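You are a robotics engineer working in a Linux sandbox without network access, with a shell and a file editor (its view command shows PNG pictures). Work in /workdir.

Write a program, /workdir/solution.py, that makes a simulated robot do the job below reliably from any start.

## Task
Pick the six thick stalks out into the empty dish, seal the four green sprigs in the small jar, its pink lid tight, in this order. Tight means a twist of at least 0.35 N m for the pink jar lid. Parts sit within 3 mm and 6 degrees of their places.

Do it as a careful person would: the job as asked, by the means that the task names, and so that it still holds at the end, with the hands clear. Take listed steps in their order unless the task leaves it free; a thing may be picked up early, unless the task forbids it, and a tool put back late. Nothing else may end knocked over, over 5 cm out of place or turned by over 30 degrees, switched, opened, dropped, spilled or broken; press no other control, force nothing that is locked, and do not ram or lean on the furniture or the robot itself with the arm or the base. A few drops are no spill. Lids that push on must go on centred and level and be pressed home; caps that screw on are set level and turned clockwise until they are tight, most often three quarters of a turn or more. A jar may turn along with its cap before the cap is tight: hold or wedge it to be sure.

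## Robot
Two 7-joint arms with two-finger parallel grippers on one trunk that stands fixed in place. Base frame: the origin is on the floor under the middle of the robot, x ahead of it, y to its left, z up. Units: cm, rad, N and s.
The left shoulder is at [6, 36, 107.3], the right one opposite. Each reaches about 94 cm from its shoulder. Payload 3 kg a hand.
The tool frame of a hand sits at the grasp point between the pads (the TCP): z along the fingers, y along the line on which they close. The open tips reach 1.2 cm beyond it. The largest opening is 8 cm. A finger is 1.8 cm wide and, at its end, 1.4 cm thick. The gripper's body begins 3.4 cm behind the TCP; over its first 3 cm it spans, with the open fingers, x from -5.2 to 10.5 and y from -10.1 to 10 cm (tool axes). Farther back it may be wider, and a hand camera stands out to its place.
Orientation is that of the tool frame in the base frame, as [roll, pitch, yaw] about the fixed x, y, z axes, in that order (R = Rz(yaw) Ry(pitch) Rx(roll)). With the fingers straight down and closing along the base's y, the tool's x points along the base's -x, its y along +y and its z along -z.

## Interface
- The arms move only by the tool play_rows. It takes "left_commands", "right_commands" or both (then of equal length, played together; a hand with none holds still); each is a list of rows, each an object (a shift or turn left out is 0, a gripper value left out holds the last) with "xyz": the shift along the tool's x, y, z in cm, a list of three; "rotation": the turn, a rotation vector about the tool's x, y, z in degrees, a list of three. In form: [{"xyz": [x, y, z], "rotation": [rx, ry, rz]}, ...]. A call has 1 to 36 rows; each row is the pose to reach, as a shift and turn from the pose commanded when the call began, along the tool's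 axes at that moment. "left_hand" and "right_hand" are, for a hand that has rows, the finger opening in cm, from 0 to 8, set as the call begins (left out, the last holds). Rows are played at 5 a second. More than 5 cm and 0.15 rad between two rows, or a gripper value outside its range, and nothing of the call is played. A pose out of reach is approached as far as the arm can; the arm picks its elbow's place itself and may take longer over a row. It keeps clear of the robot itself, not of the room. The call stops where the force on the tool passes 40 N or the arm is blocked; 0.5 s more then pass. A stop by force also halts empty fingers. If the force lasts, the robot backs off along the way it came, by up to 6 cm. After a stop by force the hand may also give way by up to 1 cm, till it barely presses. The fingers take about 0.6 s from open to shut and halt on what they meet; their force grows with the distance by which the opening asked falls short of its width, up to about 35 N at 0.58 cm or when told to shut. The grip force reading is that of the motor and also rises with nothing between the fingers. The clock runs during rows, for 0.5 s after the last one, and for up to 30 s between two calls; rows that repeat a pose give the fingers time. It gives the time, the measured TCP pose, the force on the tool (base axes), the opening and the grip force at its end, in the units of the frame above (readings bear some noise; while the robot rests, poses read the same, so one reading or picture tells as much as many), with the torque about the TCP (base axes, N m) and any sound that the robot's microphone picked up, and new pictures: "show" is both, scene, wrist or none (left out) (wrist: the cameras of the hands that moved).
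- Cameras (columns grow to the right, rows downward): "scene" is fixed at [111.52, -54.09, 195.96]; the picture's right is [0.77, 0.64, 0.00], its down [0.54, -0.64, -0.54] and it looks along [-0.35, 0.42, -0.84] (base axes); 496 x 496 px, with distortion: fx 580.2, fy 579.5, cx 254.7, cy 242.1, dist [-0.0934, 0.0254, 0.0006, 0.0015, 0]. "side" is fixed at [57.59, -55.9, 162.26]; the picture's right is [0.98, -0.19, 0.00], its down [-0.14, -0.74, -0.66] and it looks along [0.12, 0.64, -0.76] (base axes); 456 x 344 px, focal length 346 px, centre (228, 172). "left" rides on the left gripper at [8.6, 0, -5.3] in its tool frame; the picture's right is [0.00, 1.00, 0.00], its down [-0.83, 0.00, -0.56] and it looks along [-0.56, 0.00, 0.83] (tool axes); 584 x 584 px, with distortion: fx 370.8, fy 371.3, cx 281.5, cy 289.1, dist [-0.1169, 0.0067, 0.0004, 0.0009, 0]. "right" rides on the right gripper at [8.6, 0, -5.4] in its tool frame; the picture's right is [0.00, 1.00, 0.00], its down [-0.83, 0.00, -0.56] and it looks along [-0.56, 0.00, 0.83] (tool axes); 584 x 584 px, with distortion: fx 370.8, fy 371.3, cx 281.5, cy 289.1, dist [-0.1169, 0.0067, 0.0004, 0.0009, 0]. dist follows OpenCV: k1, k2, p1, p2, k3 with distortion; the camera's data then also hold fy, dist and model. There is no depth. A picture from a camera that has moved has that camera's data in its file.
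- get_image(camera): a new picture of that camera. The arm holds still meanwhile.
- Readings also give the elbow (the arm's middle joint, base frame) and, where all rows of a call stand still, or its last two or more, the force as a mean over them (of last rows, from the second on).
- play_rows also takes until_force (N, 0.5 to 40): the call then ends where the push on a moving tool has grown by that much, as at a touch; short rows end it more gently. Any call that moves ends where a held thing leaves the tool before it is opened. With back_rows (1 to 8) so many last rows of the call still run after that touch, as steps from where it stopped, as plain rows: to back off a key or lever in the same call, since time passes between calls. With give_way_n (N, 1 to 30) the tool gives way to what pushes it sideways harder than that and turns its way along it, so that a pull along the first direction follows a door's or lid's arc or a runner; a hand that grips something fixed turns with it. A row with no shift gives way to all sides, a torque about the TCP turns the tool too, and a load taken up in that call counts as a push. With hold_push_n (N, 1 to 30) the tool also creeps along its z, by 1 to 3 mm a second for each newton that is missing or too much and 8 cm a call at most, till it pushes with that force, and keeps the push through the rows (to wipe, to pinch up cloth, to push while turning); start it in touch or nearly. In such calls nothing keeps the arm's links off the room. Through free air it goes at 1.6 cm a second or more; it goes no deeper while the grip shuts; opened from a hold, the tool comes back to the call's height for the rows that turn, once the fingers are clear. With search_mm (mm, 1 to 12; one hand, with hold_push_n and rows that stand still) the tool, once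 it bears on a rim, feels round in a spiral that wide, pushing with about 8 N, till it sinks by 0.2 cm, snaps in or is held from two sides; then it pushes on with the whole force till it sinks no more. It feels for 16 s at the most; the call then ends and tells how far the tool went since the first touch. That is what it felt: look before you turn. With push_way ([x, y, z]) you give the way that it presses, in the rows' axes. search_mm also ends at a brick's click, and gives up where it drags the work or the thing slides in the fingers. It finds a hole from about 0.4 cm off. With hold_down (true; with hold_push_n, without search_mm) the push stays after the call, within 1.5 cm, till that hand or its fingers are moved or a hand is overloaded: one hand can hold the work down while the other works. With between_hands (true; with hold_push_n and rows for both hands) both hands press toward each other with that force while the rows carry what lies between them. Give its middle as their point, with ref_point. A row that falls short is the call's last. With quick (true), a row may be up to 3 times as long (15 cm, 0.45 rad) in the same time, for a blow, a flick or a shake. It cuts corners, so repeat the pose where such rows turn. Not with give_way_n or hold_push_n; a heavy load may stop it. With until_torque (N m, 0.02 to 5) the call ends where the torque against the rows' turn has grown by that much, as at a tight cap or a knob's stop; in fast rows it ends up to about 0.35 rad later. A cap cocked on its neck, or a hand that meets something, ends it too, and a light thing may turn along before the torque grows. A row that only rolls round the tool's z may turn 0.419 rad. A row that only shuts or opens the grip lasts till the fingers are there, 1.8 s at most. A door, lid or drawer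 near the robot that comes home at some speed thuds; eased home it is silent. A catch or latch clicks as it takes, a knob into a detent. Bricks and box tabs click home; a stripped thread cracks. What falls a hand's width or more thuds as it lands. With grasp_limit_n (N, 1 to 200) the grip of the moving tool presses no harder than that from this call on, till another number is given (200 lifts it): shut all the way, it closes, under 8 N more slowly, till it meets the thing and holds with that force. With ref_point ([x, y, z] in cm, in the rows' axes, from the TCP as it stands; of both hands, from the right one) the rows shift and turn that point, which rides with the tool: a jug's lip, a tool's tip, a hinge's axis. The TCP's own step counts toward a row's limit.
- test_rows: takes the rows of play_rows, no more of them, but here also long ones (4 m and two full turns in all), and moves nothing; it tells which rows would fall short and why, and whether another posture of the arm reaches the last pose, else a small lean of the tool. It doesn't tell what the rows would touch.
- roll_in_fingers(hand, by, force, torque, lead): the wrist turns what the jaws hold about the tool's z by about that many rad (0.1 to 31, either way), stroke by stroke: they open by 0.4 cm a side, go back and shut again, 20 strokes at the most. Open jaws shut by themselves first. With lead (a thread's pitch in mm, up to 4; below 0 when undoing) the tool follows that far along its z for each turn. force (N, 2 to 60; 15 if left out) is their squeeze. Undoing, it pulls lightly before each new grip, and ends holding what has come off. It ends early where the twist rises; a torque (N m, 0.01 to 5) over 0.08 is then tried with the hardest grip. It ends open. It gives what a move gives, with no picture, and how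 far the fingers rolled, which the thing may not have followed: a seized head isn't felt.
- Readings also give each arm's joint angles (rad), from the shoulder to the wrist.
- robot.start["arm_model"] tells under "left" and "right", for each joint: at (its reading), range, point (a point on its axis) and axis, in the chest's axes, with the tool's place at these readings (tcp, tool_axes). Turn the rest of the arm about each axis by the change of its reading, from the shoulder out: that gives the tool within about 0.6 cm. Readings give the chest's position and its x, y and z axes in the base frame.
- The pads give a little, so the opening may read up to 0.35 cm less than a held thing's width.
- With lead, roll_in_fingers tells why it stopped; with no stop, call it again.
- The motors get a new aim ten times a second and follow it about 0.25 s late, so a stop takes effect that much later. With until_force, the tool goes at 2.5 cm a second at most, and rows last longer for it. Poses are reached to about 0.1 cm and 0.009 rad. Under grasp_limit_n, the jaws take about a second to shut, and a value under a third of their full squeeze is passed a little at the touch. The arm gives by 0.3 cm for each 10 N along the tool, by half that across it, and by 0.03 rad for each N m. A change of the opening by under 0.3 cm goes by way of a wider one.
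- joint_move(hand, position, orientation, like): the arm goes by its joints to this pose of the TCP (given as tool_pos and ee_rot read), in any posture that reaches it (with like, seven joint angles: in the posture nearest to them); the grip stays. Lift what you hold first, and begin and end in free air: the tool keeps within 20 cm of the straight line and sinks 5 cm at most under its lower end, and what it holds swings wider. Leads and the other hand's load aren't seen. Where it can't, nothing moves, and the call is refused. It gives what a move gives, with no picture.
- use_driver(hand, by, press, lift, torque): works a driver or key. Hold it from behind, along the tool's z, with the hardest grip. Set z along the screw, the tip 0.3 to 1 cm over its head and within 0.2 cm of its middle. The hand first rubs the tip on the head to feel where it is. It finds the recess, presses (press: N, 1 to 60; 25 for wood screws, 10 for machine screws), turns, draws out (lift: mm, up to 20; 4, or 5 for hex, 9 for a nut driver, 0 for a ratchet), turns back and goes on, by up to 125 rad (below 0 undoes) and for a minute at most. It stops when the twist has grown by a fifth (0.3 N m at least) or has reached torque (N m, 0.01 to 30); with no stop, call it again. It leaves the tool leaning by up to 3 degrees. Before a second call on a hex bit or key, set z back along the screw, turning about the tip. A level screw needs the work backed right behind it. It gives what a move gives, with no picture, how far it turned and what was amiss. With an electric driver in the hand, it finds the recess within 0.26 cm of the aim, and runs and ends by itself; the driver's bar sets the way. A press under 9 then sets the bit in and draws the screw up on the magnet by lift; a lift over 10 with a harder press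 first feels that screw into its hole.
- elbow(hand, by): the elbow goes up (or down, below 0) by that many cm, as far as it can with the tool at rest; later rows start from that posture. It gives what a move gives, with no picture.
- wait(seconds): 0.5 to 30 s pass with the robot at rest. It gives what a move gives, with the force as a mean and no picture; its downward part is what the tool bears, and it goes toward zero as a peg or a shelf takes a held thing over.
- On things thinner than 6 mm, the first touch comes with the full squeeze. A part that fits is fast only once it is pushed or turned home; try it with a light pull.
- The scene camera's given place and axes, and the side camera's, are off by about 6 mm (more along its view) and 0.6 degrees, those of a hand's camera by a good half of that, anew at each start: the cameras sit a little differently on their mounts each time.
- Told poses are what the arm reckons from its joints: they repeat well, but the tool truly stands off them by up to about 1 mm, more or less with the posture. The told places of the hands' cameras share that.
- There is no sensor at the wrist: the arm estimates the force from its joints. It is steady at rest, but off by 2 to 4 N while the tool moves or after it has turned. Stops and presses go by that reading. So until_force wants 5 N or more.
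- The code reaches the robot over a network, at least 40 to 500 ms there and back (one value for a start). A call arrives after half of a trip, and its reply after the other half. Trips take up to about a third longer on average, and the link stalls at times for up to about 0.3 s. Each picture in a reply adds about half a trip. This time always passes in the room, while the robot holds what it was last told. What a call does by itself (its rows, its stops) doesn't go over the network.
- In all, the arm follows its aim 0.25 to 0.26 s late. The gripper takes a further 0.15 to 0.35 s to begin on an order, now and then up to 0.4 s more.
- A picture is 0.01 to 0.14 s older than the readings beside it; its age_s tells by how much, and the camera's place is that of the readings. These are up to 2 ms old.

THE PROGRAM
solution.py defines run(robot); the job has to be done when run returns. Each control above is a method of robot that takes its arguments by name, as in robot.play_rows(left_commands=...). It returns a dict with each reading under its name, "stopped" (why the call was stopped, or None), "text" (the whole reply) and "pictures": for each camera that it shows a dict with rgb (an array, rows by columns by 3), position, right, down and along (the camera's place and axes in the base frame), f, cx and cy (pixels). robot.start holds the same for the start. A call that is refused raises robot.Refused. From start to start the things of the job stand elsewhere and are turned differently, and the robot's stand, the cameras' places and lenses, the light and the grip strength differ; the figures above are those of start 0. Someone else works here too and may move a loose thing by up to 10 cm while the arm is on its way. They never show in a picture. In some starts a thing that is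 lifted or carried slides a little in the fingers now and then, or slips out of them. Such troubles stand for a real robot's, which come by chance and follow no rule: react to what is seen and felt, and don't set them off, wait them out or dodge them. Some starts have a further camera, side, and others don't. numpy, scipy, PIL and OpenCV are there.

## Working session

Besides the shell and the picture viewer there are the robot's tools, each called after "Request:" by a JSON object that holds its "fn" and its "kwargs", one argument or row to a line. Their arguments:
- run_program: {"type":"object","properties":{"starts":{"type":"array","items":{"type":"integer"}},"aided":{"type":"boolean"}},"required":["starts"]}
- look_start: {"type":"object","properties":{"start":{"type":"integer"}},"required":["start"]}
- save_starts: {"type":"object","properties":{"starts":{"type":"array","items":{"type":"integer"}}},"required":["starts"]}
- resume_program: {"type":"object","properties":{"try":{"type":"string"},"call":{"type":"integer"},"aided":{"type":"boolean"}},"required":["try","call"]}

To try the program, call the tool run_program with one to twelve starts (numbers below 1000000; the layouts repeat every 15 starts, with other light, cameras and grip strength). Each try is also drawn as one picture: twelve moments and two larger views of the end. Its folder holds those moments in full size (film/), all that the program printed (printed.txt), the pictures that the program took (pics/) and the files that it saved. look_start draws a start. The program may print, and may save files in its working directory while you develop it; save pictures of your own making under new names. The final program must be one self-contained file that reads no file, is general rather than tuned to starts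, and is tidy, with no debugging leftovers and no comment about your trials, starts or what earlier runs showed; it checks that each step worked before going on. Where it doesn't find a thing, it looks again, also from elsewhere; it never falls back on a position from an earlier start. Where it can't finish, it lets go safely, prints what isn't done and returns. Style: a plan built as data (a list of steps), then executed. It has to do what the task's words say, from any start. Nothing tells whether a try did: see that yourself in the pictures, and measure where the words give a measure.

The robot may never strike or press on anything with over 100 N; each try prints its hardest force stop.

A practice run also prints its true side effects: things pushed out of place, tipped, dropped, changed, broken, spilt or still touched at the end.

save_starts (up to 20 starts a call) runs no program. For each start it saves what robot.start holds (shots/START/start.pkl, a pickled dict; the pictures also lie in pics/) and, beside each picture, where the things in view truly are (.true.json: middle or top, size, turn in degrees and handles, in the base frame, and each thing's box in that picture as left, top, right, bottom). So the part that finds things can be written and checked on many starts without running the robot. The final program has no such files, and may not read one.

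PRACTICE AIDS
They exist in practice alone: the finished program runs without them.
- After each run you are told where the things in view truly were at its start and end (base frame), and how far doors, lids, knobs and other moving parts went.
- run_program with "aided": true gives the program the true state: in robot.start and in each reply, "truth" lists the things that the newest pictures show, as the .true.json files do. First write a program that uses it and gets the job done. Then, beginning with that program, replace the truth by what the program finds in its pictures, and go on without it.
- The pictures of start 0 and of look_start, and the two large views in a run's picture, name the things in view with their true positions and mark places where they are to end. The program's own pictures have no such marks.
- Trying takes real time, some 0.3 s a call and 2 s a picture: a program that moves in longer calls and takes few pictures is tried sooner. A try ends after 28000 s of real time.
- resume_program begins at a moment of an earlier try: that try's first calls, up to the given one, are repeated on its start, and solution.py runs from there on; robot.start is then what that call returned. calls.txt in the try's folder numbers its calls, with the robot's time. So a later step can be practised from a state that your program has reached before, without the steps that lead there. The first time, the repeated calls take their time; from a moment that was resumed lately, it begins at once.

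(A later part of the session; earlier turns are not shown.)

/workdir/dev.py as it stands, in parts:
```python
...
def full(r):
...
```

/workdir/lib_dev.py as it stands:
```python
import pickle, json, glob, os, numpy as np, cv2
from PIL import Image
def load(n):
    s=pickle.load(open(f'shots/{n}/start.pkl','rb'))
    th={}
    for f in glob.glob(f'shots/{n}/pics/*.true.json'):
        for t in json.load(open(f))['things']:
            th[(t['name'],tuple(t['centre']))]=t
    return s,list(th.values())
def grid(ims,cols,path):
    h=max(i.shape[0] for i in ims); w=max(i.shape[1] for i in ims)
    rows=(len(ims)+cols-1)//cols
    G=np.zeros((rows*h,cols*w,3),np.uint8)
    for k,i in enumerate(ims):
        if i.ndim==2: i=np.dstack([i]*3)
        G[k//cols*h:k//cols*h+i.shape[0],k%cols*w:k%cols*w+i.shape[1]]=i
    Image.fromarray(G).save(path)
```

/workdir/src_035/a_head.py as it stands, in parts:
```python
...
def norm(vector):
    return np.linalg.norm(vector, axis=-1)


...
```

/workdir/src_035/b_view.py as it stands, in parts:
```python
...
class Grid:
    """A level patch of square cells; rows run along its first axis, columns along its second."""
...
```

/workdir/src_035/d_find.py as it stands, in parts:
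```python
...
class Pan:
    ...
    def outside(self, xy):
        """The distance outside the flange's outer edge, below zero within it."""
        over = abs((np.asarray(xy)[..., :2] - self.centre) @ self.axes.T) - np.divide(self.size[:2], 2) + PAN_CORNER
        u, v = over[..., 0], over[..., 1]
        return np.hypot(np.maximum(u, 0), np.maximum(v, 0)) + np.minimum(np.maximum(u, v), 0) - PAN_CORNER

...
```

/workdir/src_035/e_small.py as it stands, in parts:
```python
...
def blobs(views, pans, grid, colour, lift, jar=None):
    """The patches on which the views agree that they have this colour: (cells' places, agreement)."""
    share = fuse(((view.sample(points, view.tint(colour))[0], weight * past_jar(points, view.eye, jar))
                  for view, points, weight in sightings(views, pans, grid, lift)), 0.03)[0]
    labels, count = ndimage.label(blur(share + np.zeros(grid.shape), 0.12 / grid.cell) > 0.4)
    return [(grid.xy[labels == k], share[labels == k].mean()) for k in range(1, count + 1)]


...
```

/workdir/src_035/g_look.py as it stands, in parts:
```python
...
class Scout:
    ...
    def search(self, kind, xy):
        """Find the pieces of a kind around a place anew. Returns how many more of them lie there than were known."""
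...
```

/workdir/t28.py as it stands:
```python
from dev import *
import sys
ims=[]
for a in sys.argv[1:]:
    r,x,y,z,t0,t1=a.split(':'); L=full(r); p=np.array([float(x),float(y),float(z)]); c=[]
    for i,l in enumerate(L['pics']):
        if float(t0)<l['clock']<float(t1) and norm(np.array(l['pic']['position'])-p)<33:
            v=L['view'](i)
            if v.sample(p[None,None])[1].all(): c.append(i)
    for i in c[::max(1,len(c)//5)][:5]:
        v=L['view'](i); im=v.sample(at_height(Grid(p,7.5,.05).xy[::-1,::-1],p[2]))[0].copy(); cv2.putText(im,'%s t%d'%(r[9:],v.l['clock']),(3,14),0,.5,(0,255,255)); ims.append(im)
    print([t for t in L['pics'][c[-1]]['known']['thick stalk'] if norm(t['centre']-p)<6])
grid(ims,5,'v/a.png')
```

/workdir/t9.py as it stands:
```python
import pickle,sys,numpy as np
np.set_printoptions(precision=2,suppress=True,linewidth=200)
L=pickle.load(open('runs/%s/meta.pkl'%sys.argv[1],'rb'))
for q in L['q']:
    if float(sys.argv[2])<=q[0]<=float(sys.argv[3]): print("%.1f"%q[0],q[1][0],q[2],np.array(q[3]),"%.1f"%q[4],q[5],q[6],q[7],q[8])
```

View /workdir/v/a.png

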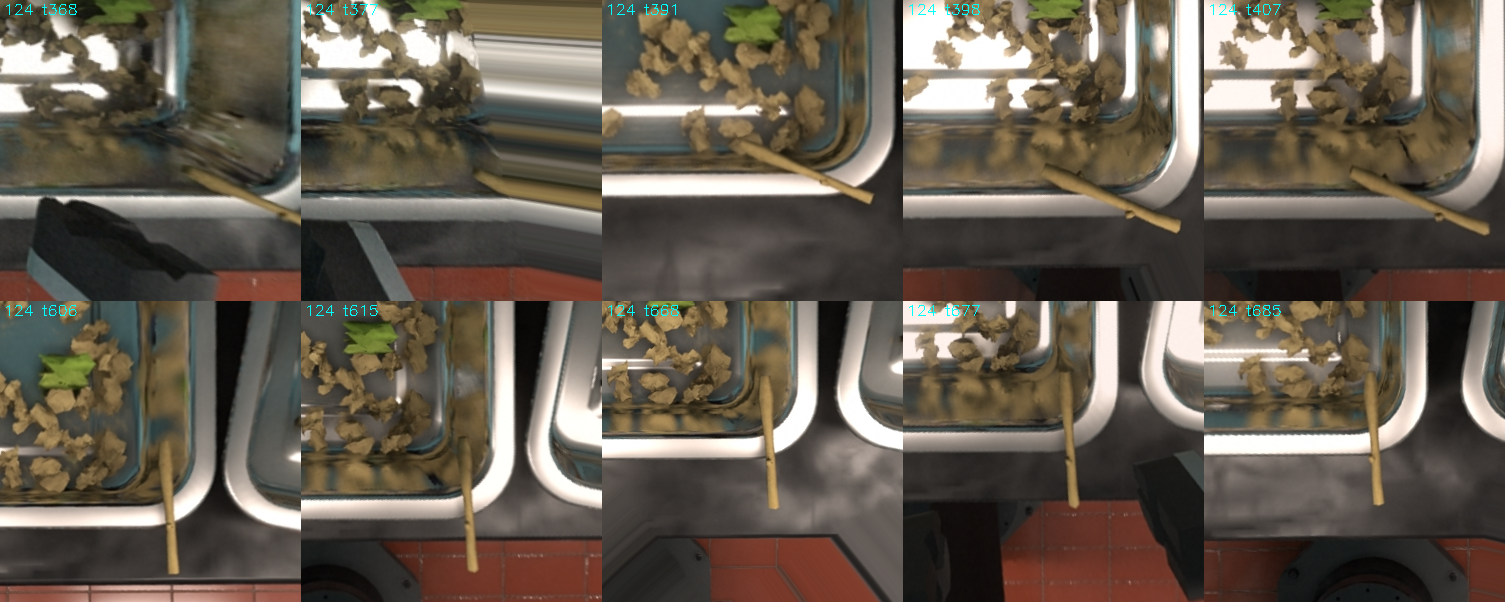

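```bash
cd /workdir && python - <<'E'
from dev import *
L=full('035_start141')
for l in L['pics']:
    if l['clock']>1060 and l['truth']:
        s=[t['centre'] for t in l['truth'] if 'sprig' in t['name']]
        if s: print(int(l['clock']),s)
E
grep "slide\|  tray" runs/035_start142/log.txt | sed -n 3,16p | cut -c1-100; cat t7b.py; grep -v "dish \[\|touch\|in dish\| lay \|leaves" runs/035_start137/log.txt | awk '$1>1150 && $1<1460' | cut -c1-160
```

```text
1065 [[74.5, 39.5, 77.3], [73.6, 41.7, 77.9], [76.1, 41.4, 77.4], [75.3, 40.2, 79.2]]
1067 [[74.5, 39.5, 77.3], [73.6, 41.7, 77.9], [76.1, 41.4, 77.4], [75.3, 40.2, 79.2]]
1070 [[74.5, 39.5, 77.3], [73.6, 41.7, 77.9], [76.1, 41.4, 77.4], [75.3, 40.2, 79.2]]
1075 [[74.5, 39.5, 77.3], [73.6, 41.7, 77.9], [76.1, 41.4, 77.4], [75.3, 40.2, 79.2]]
1080 [[74.5, 39.5, 77.3], [73.6, 41.7, 77.9], [76.1, 41.4, 77.4], [75.3, 40.2, 79.2]]
1084 [[74.5, 39.5, 77.3], [73.6, 41.7, 77.9], [76.1, 41.4, 77.4], [75.3, 40.2, 79.2]]
1102 [[74.5, 39.5, 77.3], [73.6, 41.7, 77.9], [76.1, 41.4, 77.4], [75.3, 40.2, 79.2]]
1108 [[74.5, 39.5, 77.3], [73.6, 41.7, 77.9], [76.1, 41.4, 77.4], [75.3, 40.2, 79.2]]
1111 [[74.5, 39.5, 77.3], [73.6, 41.7, 77.9], [76.1, 41.4, 77.4], [75.3, 40.2, 79.2]]
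1116 [[74.5, 39.5, 77.3], [73.6, 41.7, 77.9], [76.1, 41.4, 77.4], [75.3, 40.2, 79.2]]
1120 [[74.5, 39.5, 77.3], [73.6, 41.7, 77.9], [76.1, 41.4, 77.4], [75.3, 40.2, 79.2]]
1123 [[74.5, 39.5, 77.3], [73.6, 41.7, 77.9], [76.1, 41.4, 77.4], [75.3, 40.2, 79.2]]
1129 [[74.5, 39.5, 77.3], [73.6, 41.7, 77.9], [76.1, 41.4, 77.4], [75.3, 40.2, 79.2]]
1146 [[74.5, 39.5, 77.3], [73.6, 41.7, 77.9], [76.1, 41.4, 77.4], [75.3, 40.2, 79.2]]
1158 [[73.8, 38.9, 77.3], [72.9, 41.1, 77.8], [75.3, 40.9, 77.4], [74.6, 39.6, 79.2]]
1162 [[73.8, 38.9, 77.3], [72.9, 41.1, 77.8], [75.3, 40.9, 77.4], [74.6, 39.6, 79.2]]
1178 [[73.8, 38.9, 77.3], [72.9, 41.1, 77.8], [75.3, 40.9, 77.4], [74.6, 39.6, 79.2]]
1185 [[73.8, 38.9, 77.3], [72.9, 41.1, 77.8], [75.3, 40.9, 77.4], [74.6, 39.6, 79.2]]
1211 [[73.8, 38.9, 77.3], [73.1, 41.2, 77.8], [75.5, 40.7, 77.4], [74.6, 39.6, 79.2]]
1228 [[73.8, 38.9, 77.3], [73.1, 41.2, 77.8], [75.6, 40.7, 77.4], [74.6, 39.6, 79.2]]
1234 [[73.8, 38.9, 77.3], [73.1, 41.2, 77.8], [75.6, 40.7, 77.4], [74.6, 39.6, 79.2]]
1302 [[73.9, 38.9, 77.3], [73.2, 41.2, 77.7], [75.7, 40.6, 77.4], [74.6, 39.7, 79.1]]
1317 [[73.9, 38.9, 77.3], [73.2, 41.2, 77.7], [75.7, 40.6, 77.4], [74.6, 39.7, 79.1]]
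1323 [[73.9, 38.9, 77.3], [73.2, 41.2, 77.7], [75.7, 40.6, 77.4], [74.6, 39.7, 79.1]]
 426    tray [67.49  6.03] 0.18 0.77
 445    tray [67.59  6.03] 0.07 0.65
 461    tray [67.49  5.98] -0.17 0.77
 495    tray [68.45  6.63] -2.09 0.72
 508 slide tray [4.4  0.01] 1.06
 568    tray [73.42  6.36] -0.21 0.69
 583 slide tray [-4.4  -0.01] 0.04
 606    tray [68.85  6.25] -0.17 0.81
 745    tray [68.83  6.34] 0.11 0.69
 851    tray [68.86  6.27] -0.07 0.79
 883    tray [68.84  6.24] -0.07 0.82
1033    tray [68.87  6.31] -0.02 0.80
1136    tray [68.88  6.34] -0.04 0.74
1202 slide tray [-3.2  0. ] 0.07
from t7 import *
import dev,re
dev.say=lambda *a:None
for k,d in benches().items():
    if str(k) not in sys.argv[1:]: continue
    for p0 in job(d).bench.pieces:
        j=job(d); b=j.bench; far=(p0.centre-b.tray.centre)@b.tray.axes[0]>11.3
        b.pieces=[q for q in b.pieces if norm(q.centre-p0.centre)>.1 and (p0.kind=='stalk' or q.kind=='sprig') and not (far and q.kind==p0.kind and (q.centre-b.tray.centre)@b.tray.axes[0]<11.3)]
        p=replace(p0); acts=[]
        def slide(n,s): acts.append((n,s)); j.place_pan(n,replace(getattr(b,n),centre=getattr(b,n).centre+s)); j.slid[n]=j.slid[n]+s
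        def mj(a): acts.append(('jar',)); b.jar=np.array([40.,90])
        def drag(p,s,q,_): acts.append(('rake' if q.opening else 'press',s,np.round(q.axes[2,:2]/DEG))); p.centre=p.centre+s
        def pd(o,g): acts.append(('clear',o.kind)); b.pieces.remove(o)
        j.slide=slide; j.set_jar_aside=mj; j.drag=drag; j.put_down=pd; j.pick=lambda *a:0
        for bear in (1.7,2.6,3.6,np.inf):
            g=plan_grasp(b,p,j.arms,lambda a:0)
            if g.cost<=bear or not j.make_room(p,g.cost,lambda a:0): break
        s=g.arm.slack(g.place,g.axes)
        if g.cost>1.7 or p.kind=="sprig" and not re.search("sk(0|90) ",g.dbg): print(k,p.kind,p0.centre,round(p.yaw/DEG),g.dbg,'s%.1f'%s,*[x for a in acts for x in a],flush=True)
1151    tray [55.51 45.11] 41.36 0.66
1151   sight sp0.87@42.0,48.4(-0.7,0.42,-84)
1151   plan l sh-0.5/0.0 sk-40 lean[-29.  14.] w3.6 cinf
1151 scrape 3.32 [0.75 0.66] 0.04
1177 drag [3.   2.64] 0 0.04 -0.02
1185 jar [39.77 63.77] 0.40 err [-0.03 -0.03]
1193    tray [56.17 45.25] 42.15 0.15
1206   refound (array([57.57, 45.68]), np.float64(33.69719643718124), np.float64(0.7667962319360224))
1206   sight sp0.86@44.7,50.8(-0.8,0.43,-79)
1206   plan l sh-0.5/0.0 sk-40 lean[-29.  14.] w3.6 cinf
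1206 SETBACK there is no room for the hand at a sprig
1220 search [36.82 49.52] 2 sp0.83@44.1,52.3(0.6,0.98,-68) sp0.83@44.7,50.8(-0.8,0.43,-72)
1220 PIECE 3 sp0.83@44.1,52.3(0.6,0.98,-68)
1222 jar [39.69 63.81] 0.34 err [-0.11  0.01]
1231    tray [57.57 45.68] 33.60 0.76
1231   sight sp0.85@44.3,52.5(0.9,0.86,-72)
1231   plan l sh-0.5/0.0 sk-40 lean[-29.  14.] w3.6 cinf
1231 scrape 2.97 [ 0.55 -0.83] 2.68
1257 drag [ 2.21 -3.33] 0 2.68 0.11
1264 jar [39.73 63.77] 0.23 err [-0.07 -0.03]
1274    tray [57.77 44.22] 37.64 0.70
1274   sight sp0.92@46.1,49.2(0.1,0.06,-14)
1274   plan l sh-0.5/0.0 sk-40 lean[-29.  14.] w3.6 cinf
1274 SETBACK there is no room for the hand at a sprig
1289 search [44.13 52.26] 0 sp0.87@46.2,49.1(-0.1,0.01,-9)
1289 PIECE 3 sp0.87@46.2,49.1(-0.1,0.01,-9)
1292 jar [39.73 63.77] 0.35 err [-0.07 -0.03]
1301    tray [57.74 44.19] 37.58 0.71
1301   sight sp0.91@46.1,49.1(-0.1,0.05,-13)
1301   plan l sh0.0/0.0 sk0 lean[ 18. -15.] w2.8 c3.6
1301 remedy [0. 0.] [0. 0.] False [ 2.48 -0.32] 1.61
1307 UNTANGLE [1.468, -0.15, -1.876, 2.492, -0.058, 0.726, 0.742] [-0.431, 0.382, 0.075, 1.681, -0.031, 1.077, 0.733] None False
1323 drag [ 2.48 -0.32] 0 0.08 -0.02
1329 jar [39.73 63.73] 0.24 err [-0.07 -0.07]
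1339 SETBACK no sprig lies there
1352 search [46.19 49.1 ] 1 sp0.92@47.0,49.2(-0.1,0.10,5)
1352 PIECE 3 sp0.92@47.0,49.2(-0.1,0.10,5)
1356 jar [39.69 63.85] 0.33 err [-0.11  0.05]
1365    tray [57.78 44.21] 37.72 0.73
1365   sight sp0.90@47.0,49.2(-0.1,0.09,2)
1365   plan l sh0.0/0.0 sk0 lean[0. 0.] w2.8 c0.9
1375   sight sp0.87@46.9,49.3(0.0,0.17,5)
1388   width 2.00 litter 0.00
1402 jar [39.77 63.77] 0.38 err [-0.03 -0.03]
1413 jar [39.77 63.77] 0.38 err [-0.03 -0.03]
1413   jar change 5.29 False
1426 search [39.77 63.77] 0 
1435 lid None 0
1447 jar [39.73 63.81] 0.40 err [-0.07  0.01]
1456 lid [30.96 57.13] 0.82
1456 err [-0.04  0.03]
```

```bash
cd /workdir; python t9.py 035_start142 466 496 | cut -c1-150; grep "tray\|PIECE\|drag\|width\|remedy\|scrape" runs/035_start137/log.txt | awk '$1<1152' | cut -c1-100; grep -H "  tray\|refound\|survey" runs/035*/log.txt runs/029*/log.txt | python -c "
import sys,re,collections
D=collections.defaultdict(list)
for l in sys.stdin:
    m=re.search(r'(?:tray|refound)[^\[]*\[\s*([-\d.]+)\s*,?\s+([-\d.]+)',l)
    if m: D[l[5:17]].append((float(m[1]),float(m[2])))
print({k[-3:]:(round(v[-1][0]-v[0][0],1),round(v[-1][1]-v[0][1],1)) for k,v in D.items()})"
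```

```text
467.0 l [82.13 16.83 90.13] [-0.1   1.12  0.72  0.92 -0.67  1.29 -0.05] 2.2 [0.0, -0.2, 0.1] 1.47 travel go
471.5 l [82.12 16.95 81.75] [-0.1   1.25  0.7   0.91 -0.73  1.19 -0.04] 2.1 [0.6, -1.1, -0.5] 1.47 move lower
474.9 l [82.   16.84 78.42] [-0.08  1.3   0.68  0.89 -0.73  1.15 -0.04] 1.8 [-0.9, 0.1, 0.7] 1.47 move lower
479.2 l [82.08 16.88 77.32] [-0.07  1.33  0.67  0.86 -0.73  1.14 -0.04] 1.6 [1.2, 2.6, -1.2] 1.47 move feel_down
480.1 l [82.09 16.88 77.32] [-0.07  1.33  0.67  0.86 -0.73  1.14 -0.04] 1.6 [0.8, 2.3, -0.9] 1.47 move pick
483.0 l [82.07 16.81 77.35] [-0.07  1.33  0.67  0.86 -0.73  1.14 -0.04] 1.6 [0.1, 1.9, -0.3] 0.59 grip pick
484.7 l [82.04 16.79 82.31] [-0.09  1.23  0.68  0.93 -0.7   1.18 -0.04] 2.1 [1.4, 2.8, -2.5] 0.59 move pick
488.0 l [68.6   6.3  95.63] [-0.13  0.77  0.75  1.43 -0.4   1.24  0.98] 8.3 [2.3, 2.5, 0.8] 0.59 travel go
495.4 l [66.4   5.65 95.53] [-0.43  0.87  1.18  1.71 -1.03  1.15 -1.75] 14.8 [0.3, -1.8, -2.6] 0.59 travel go
  85 survey 0 table 76.06 tray (array([51.52, 46.18]), np.float64(0.7915214259299441)) dish (array([
  85 PIECE 0 st0.96@70.1,36.9(-0.2,-0.06,0)
 121    tray [51.56 46.23] 45.18 0.91
 146   width 0.59 litter 0.07
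 167 PIECE 1 st0.94@41.0,71.2(0.0,0.02,2)
 204   width 0.55 litter 0.04
 227 PIECE 2 st0.93@51.0,26.2(0.0,-0.07,0)
 237    tray [51.55 46.2 ] 45.54 0.84
 258   width 0.55 litter 0.01
 278 PIECE 3 st0.91@33.4,43.9(-0.1,-0.01,-3)
 288    tray [51.56 46.11] 45.41 0.84
 288 remedy [1.54 1.57] [0. 0.] False [0. 0.] 2.75
 288 slide tray [1.54 1.57] 0.04
 324    tray [53.04 47.61] 45.28 0.83
 348   width 0.59 litter 0.05
 369 PIECE 4 st0.81@61.2,42.5(-0.1,-0.00,0)
 372    tray [52.98 47.67] 45.30 0.75
 372 slide tray [-1.55 -1.56] 0.07
 417   width 0.52 litter 0.04
 447 PIECE 5 st0.31@42.9,44.4(-0.1,0.57,8)
 462    tray [51.41 46.02] 45.07 0.71
 462 remedy [0. 0.] [0. 0.] False [5.   0.01] 2.47
 486 drag [5.   0.01] 0 0.98 -0.00
 526   width 0.52 litter 0.30
 539    tray [51.42 45.99] 45.31 0.71
 553 PIECE 5 st1.00@52.2,39.0(none)
 583   width 0.52 litter 0.01
 630 PIECE 0 sp0.87@43.0,33.7(-0.2,0.06,1)
 639    tray [51.42 46.01] 45.52 0.64
 661   width 1.89 litter 0.00
 678 PIECE 1 sp0.85@32.8,71.0(-0.0,-0.19,-3)
 712   width 1.92 litter 0.00
 727 PIECE 2 sp0.83@39.2,51.3(0.0,-0.26,-11)
 739    tray [51.44 45.94] 45.23 0.76
 739 remedy [0. 0.] [0. 0.] False [ 1.77 -1.76] 2.14
 755 drag [ 1.77 -1.76] 0 1.09 -0.07
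 794   width 1.55 litter 0.00
 831 PIECE 2 sp0.80@52.7,55.4(0.0,-0.08,-23)
 842    tray [51.43 45.92] 45.56 0.77
 842 remedy [0. 0.] [0. 0.] False [-1.75 -1.79] 2.45
 859 drag [-1.75 -1.79] 0 1.77 -0.05
 898   width 1.89 litter 0.00
 997 survey 1 table 76.06 tray (array([51.41, 45.94]), np.float64(0.7878725632099561)) dish (array([
 997 PIECE 3 sp0.78@36.8,49.5(1.2,0.41,-73)
1040    tray [51.44 45.95] 45.26 0.79
1040 scrape 3.22 [ 0.71 -0.7 ] 0.79
1070 drag [ 2.84 -2.82] 0 0.79 -0.02
1088    tray [51.97 45.76] 48.55 0.38
1100 scrape 3.22 [0.66 0.75] 0.36
1135 drag [2.63 3.01] 0 0.36 -0.01
1151    tray [55.51 45.11] 41.36 0.66
1151 scrape 3.32 [0.75 0.66] 0.04
{'135': (-4.2, -0.0), '136': (-4.0, 0.3), '137': (6.3, -2.0), '138': (-1.1, 0.2), '139': (-4.1, -0.0), '140': (-4.4, -0.1), '141': (-2.2, 0.0), '142': (1.2, -0.6), '143': (0.4, -0.1), '144': (0.7, -0.2), '145': (-3.6, -0.1), '146': (0.1, -0.0), '120': (0.0, 0.5), '124': (2.2, -0.0), '125': (-3.7, -0.0), '126': (-2.7, -0.2), '127': (-2.7, -0.2), '129': (-3.8, 0.6), '130': (-3.0, 0.3), '131': (-0.0, -0.1), '132': (0.9, 0.2), '133': (-3.4, -0.1), '134': (4.7, -0.1)}
```

```bash
cd /workdir && awk '$1>=727 && $1<832 || $1>=997 && $1<1140' runs/035_start137/log.txt | cut -c1-170; python t9.py 035_start137 775 800 | cut -c1-150; python t28.py 035_start137:40:50:77.2:728:790 035_start137:39:50:77.2:900:1045 035_start137:39:49:77.2:1075:1101 035_start137:43:50:77.2:1136:1232 >/dev/null
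```

```text
 727 jar [39.71 63.81] 0.31 err [-0.09  0.01]
 727   jar change 6.34 False
 727 PIECE 2 sp0.83@39.2,51.3(0.0,-0.26,-11)
 729 jar [39.71 63.77] 0.31 err [-0.09 -0.03]
 739    tray [51.44 45.94] 45.23 0.76
 739   sight sp0.89@39.2,51.1(0.0,-0.09,-4)
 739   plan l sh-0.5/0.0 sk-40 lean[0. 0.] w4.2 c15.3
 739 remedy [0. 0.] [0. 0.] False [ 1.77 -1.76] 2.14
 755 drag [ 1.77 -1.76] 0 1.09 -0.07
 762 jar [39.79 63.81] 0.38 err [-0.01  0.01]
 771   sight sp0.89@41.0,49.3(-0.0,-0.05,-1)
 771   plan l sh0.0/0.0 sk0 lean[0. 0.] w3.4 c0.2
 780   sight sp0.88@40.7,49.2(0.3,-0.07,-2)
 790   touch -0.02
 794   width 1.55 litter 0.00
 800 UNTANGLE [-1.686, -0.407, 1.658, 2.567, 0.56, 0.405, 0.305] [0.037, 0.389, -0.227, 1.681, 0.096, 1.082, 0.571] None False
 806   leaves 0.00
 809 jar [39.75 63.77] 0.40 err [-0.05 -0.03]
 818 jar [39.79 63.77] 0.40 err [-0.01 -0.03]
 818   jar change 0.00 False
 831 search [39.79 63.77] 0 
 831 PIECE 2 sp0.80@52.7,55.4(0.0,-0.08,-23)
 997 survey 1 table 76.06 tray (array([51.41, 45.94]), np.float64(0.7878725632099561)) dish (array([72.43, 21.79]), np.float64(0.8137858941768332)) jar [39.85 63.77] 0.44
 997 lid [30.95 57.14] 0.61
 997 st0.07@56.9,51.1(none) sp0.78@36.8,49.5(1.2,0.41,-73) sp0.78@37.9,48.1(-0.6,0.04,-78)
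 997 big jar [59.41 71.48] 0.50
 997 PIECE 3 sp0.78@36.8,49.5(1.2,0.41,-73)
1031 jar [39.65 63.81] 0.32 err [-0.15  0.01]
1040    tray [51.44 45.95] 45.26 0.79
1040   sight sp0.79@37.0,49.5(1.1,0.24,-86)
1040   plan l sh-0.5/0.0 sk-40 lean[-29.  14.] w3.6 cinf
1040 scrape 3.22 [ 0.71 -0.7 ] 0.79
1070 drag [ 2.84 -2.82] 0 0.79 -0.02
1078 jar [39.69 63.73] 0.36 err [-0.11 -0.07]
1088    tray [51.97 45.76] 48.55 0.38
1100   refound (array([53.58, 44.36]), np.float64(48.873231413777745), np.float64(0.7507897038125537))
1100   sight sp0.86@39.6,45.8(-0.6,0.44,83)
1100   plan l sh-0.5/0.0 sk-40 lean[-29.  14.] w3.6 cinf
1100 scrape 3.22 [0.66 0.75] 0.36
1120 UNTANGLE [-2.347, -0.262, 2.295, 2.803, 0.913, 0.201, -0.079] [0.134, 0.424, -0.497, 1.679, 0.222, 1.093, 0.426] None False
1135 drag [2.63 3.01] 0 0.36 -0.01
777.2 l [41.01 49.25 90.06] [-1.26 -0.3   0.98  2.78  0.47  0.58 -0.61] 43.0 [1.9, 0.5, 0.3] 3.4 travel go
780.9 l [41.06 49.35 83.45] [-1.52  0.11  1.08  2.79 -0.3   0.32 -0.07] 43.0 [-0.5, -0.6, 1.0] 3.4 move lower
783.9 l [41.1  49.38 80.02] [-1.24  0.26  0.71  2.74 -0.69  0.26  0.21] 42.5 [1.0, 1.4, -0.3] 3.4 move lower
790.0 l [41.03 49.31 77.54] [-1.08  0.35  0.52  2.69 -0.89  0.22  0.38] 41.8 [-0.3, -0.3, 0.4] 3.4 move feel_down
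791.0 l [41.07 49.32 78.12] [-1.11  0.33  0.56  2.71 -0.85  0.23  0.34] 42.0 [-0.3, -0.3, -2.1] 3.4 move pick
794.3 l [41.07 49.32 78.11] [-1.11  0.33  0.56  2.71 -0.85  0.23  0.34] 42.0 [-0.6, -0.2, -2.3] 1.55 grip pick
796.1 l [41.06 49.35 83.09] [-1.43  0.12  0.99  2.79 -0.34  0.3  -0.04] 43.0 [0.2, -0.9, -1.8] 1.55 move pick
798.9 l [53.44 43.6  91.77] [-1.69 -0.41  1.66  2.57  0.56  0.41  0.3 ] 36.7 [-2.2, -1.5, -1.3] 1.55 travel go
```

View /workdir/v/a.png

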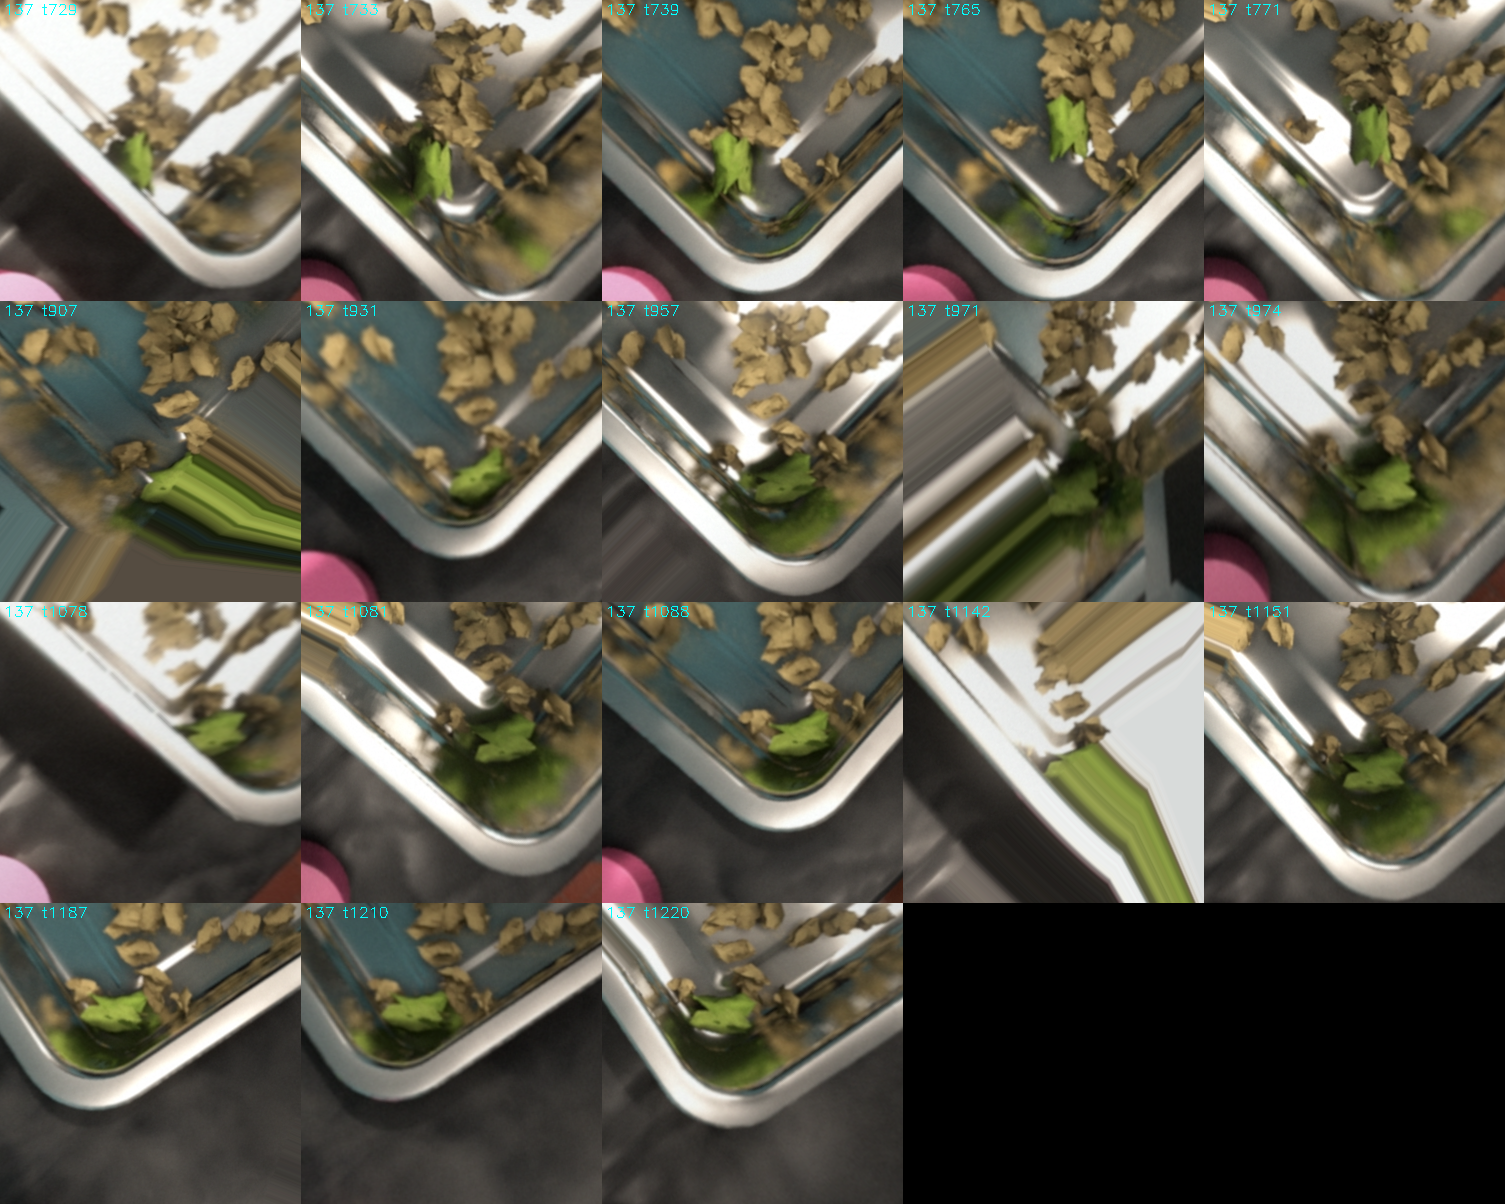

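```bash
cd /workdir && cat t7.py | cut -c1-240; cat > t31.py <<'E'
from dev import *
L=full('035_start137')
for t0,t1,c in ((1031.5,1041,(38,49)),(1078.5,1089,(40,46)),(1143,1152,(42,48)),(1222.5,1232,(44.5,51.5)),(762.5,772,(41,49)),(630.5,640,(43,34)),(832,843,(52.7,55.4))):
    V=[L['view'](i) for i,l in enumerate(L['pics']) if t0<l['clock']<t1 and 'locate_jar' not in l['tags']]; P=L['view'](V[-1].i+4).pans if t0==1078.5 else L['view'](V[-1].i+1).pans
    g=Grid(c,7,.06)
    print(len(V),[('%.1f'%(len(x)*.0036),['%.1f'%((abs(P[0].outside(x)+2)>k).sum()*.0036) for k in (.4,.6,.8)],x.mean(0),round(float(s),2)) for x,s in blobs(V,P,g,'green',1.1)],[(t['centre'],t['yaw']) for t in V[-1].l['truth'] if 'sprig' in t['name'] and norm(np.array(t['centre'][:2])-c)<4])
E
python t31.py
```

```text
from dev import *
import ik,sys
def benches():
    if os.path.exists('v/benches.pkl'): return pickle.load(open('v/benches.pkl','rb'))
    out={}
    for r in RUNS:
        k=int(r.split('start')[1])%15; V,T,M=data(r); P=pans(T)
        if glob.glob('runs/016_start%d'%(45+k)) and k!=2:
            L=full('016_start%d'%(45+k)); V=[L['view'](i) for i in L['idx']('survey') if L['pics'][i]['surveys']==1]
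        pcs=[(n.split()[1],np.array(t['centre'][:2]),t['yaw']*DEG,float(floor_at(P,np.array(t['centre'][:2]))),1.,max(t['size']) if 'stalk' in n else 3.1) for n in('thick stalk','green sprig') for t in T[n]]
        d=dict(pans=[(p.centre,p.yaw,p.size,p.table) for p in P],jar=np.array(T['sample jar'][0]['centre'][:2]),lid=np.array(T['pink jar lid'][0]['centre'][:2]),pieces=pcs,clutter=None)
        j=job(d); g,t=j.map_clutter(V); d['clutter']=t; out[k]=d
    pickle.dump(out,open('v/benches.pkl','wb')); return out
def job(d):
    j=Job(ik.Robot()); P=[Pan(*p) for p in d['pans']]; tray=P[0]
    j.bench=Bench(*P,d['jar'],d['lid'],(Grid(tray.centre+10*tray.axes[0],(26,56),.4,tray.yaw),d['clutter']),[Piece(*p) for p in d['pieces']]); return j
if __name__=='__main__':
  for k,d in benches().items():
    if sys.argv[1:] and str(k) not in sys.argv[1:]: continue
    j=job(d); b=j.bench; o=[]
    for p in list(b.pieces):
        j=job(d); b=j.bench; b.pieces=[q for q in b.pieces if norm(q.centre-p.centre)>.1 and (p.kind=='stalk' or q.kind=='sprig')]
        g=plan_grasp(b,p,j.arms,lambda a:0)
        if g.cost>2:
            acts=[]
            def slide(n,s): acts.append((n,s)); setattr(b,n,replace(getattr(b,n),centre=getattr(b,n).centre+s))
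            def mj(s): acts.append(('jar',s)); b.jar=s
            j.slide=slide; j.move_jar=mj; j.make_room(p,g.cost,lambda a:0); g2=plan_grasp(b,p,j.arms,lambda a:0)
            print(k,p.kind,p.centre,round(p.yaw/DEG),'out %.1f'%min(q.outside(p.centre) for q in job(d).bench.pans),'%.1f ->'%g.cost,g2.dbg,*[x for a in acts for x in a],flush=True)
2 [('9.2', ['7.7', '7.0', '6.1'], array([37.41, 48.87]), 0.79), ('0.1', ['0.0', '0.0', '0.0'], array([37.35, 51.28]), 0.49)] [([37.7, 48.6, 77.5], 116.0)]
2 [('10.6', ['8.4', '7.3', '6.3'], array([39.32, 46.67]), 0.86)] [([39.9, 46.5, 77.3], 104.0)]
2 [('10.5', ['8.4', '7.4', '6.3'], array([41.68, 49.25]), 0.87)] [([42.3, 49.2, 77.3], 96.0)]
2 [('10.1', ['8.1', '7.1', '6.1'], array([44.42, 51.65]), 0.85)] [([45.1, 51.6, 77.3], 89.0)]
2 [('0.8', ['0.3', '0.1', '0.0'], array([36.14, 49.44]), 0.49), ('0.5', ['0.2', '0.0', '0.0'], array([37.39, 51.13]), 0.49), ('0.1', ['0.0', '0.0', '0.0'], array([38.73, 52.7 ]), 0.49), ('5.3', ['5.3', '5.3', '5.3'], array([41.03, 49.25]), 0.89)] [([41.0, 49.2, 77.2], -174.0)]
2 [('6.2', ['6.2', '6.2', '6.2'], array([43.14, 33.73]), 0.92)] [([43.2, 33.7, 76.9], 24.0)]
2 [('7.3', ['6.9', '6.3', '5.8'], array([52.79, 55.39]), 0.83)] [([52.7, 55.3, 77.2], 130.0)]
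```

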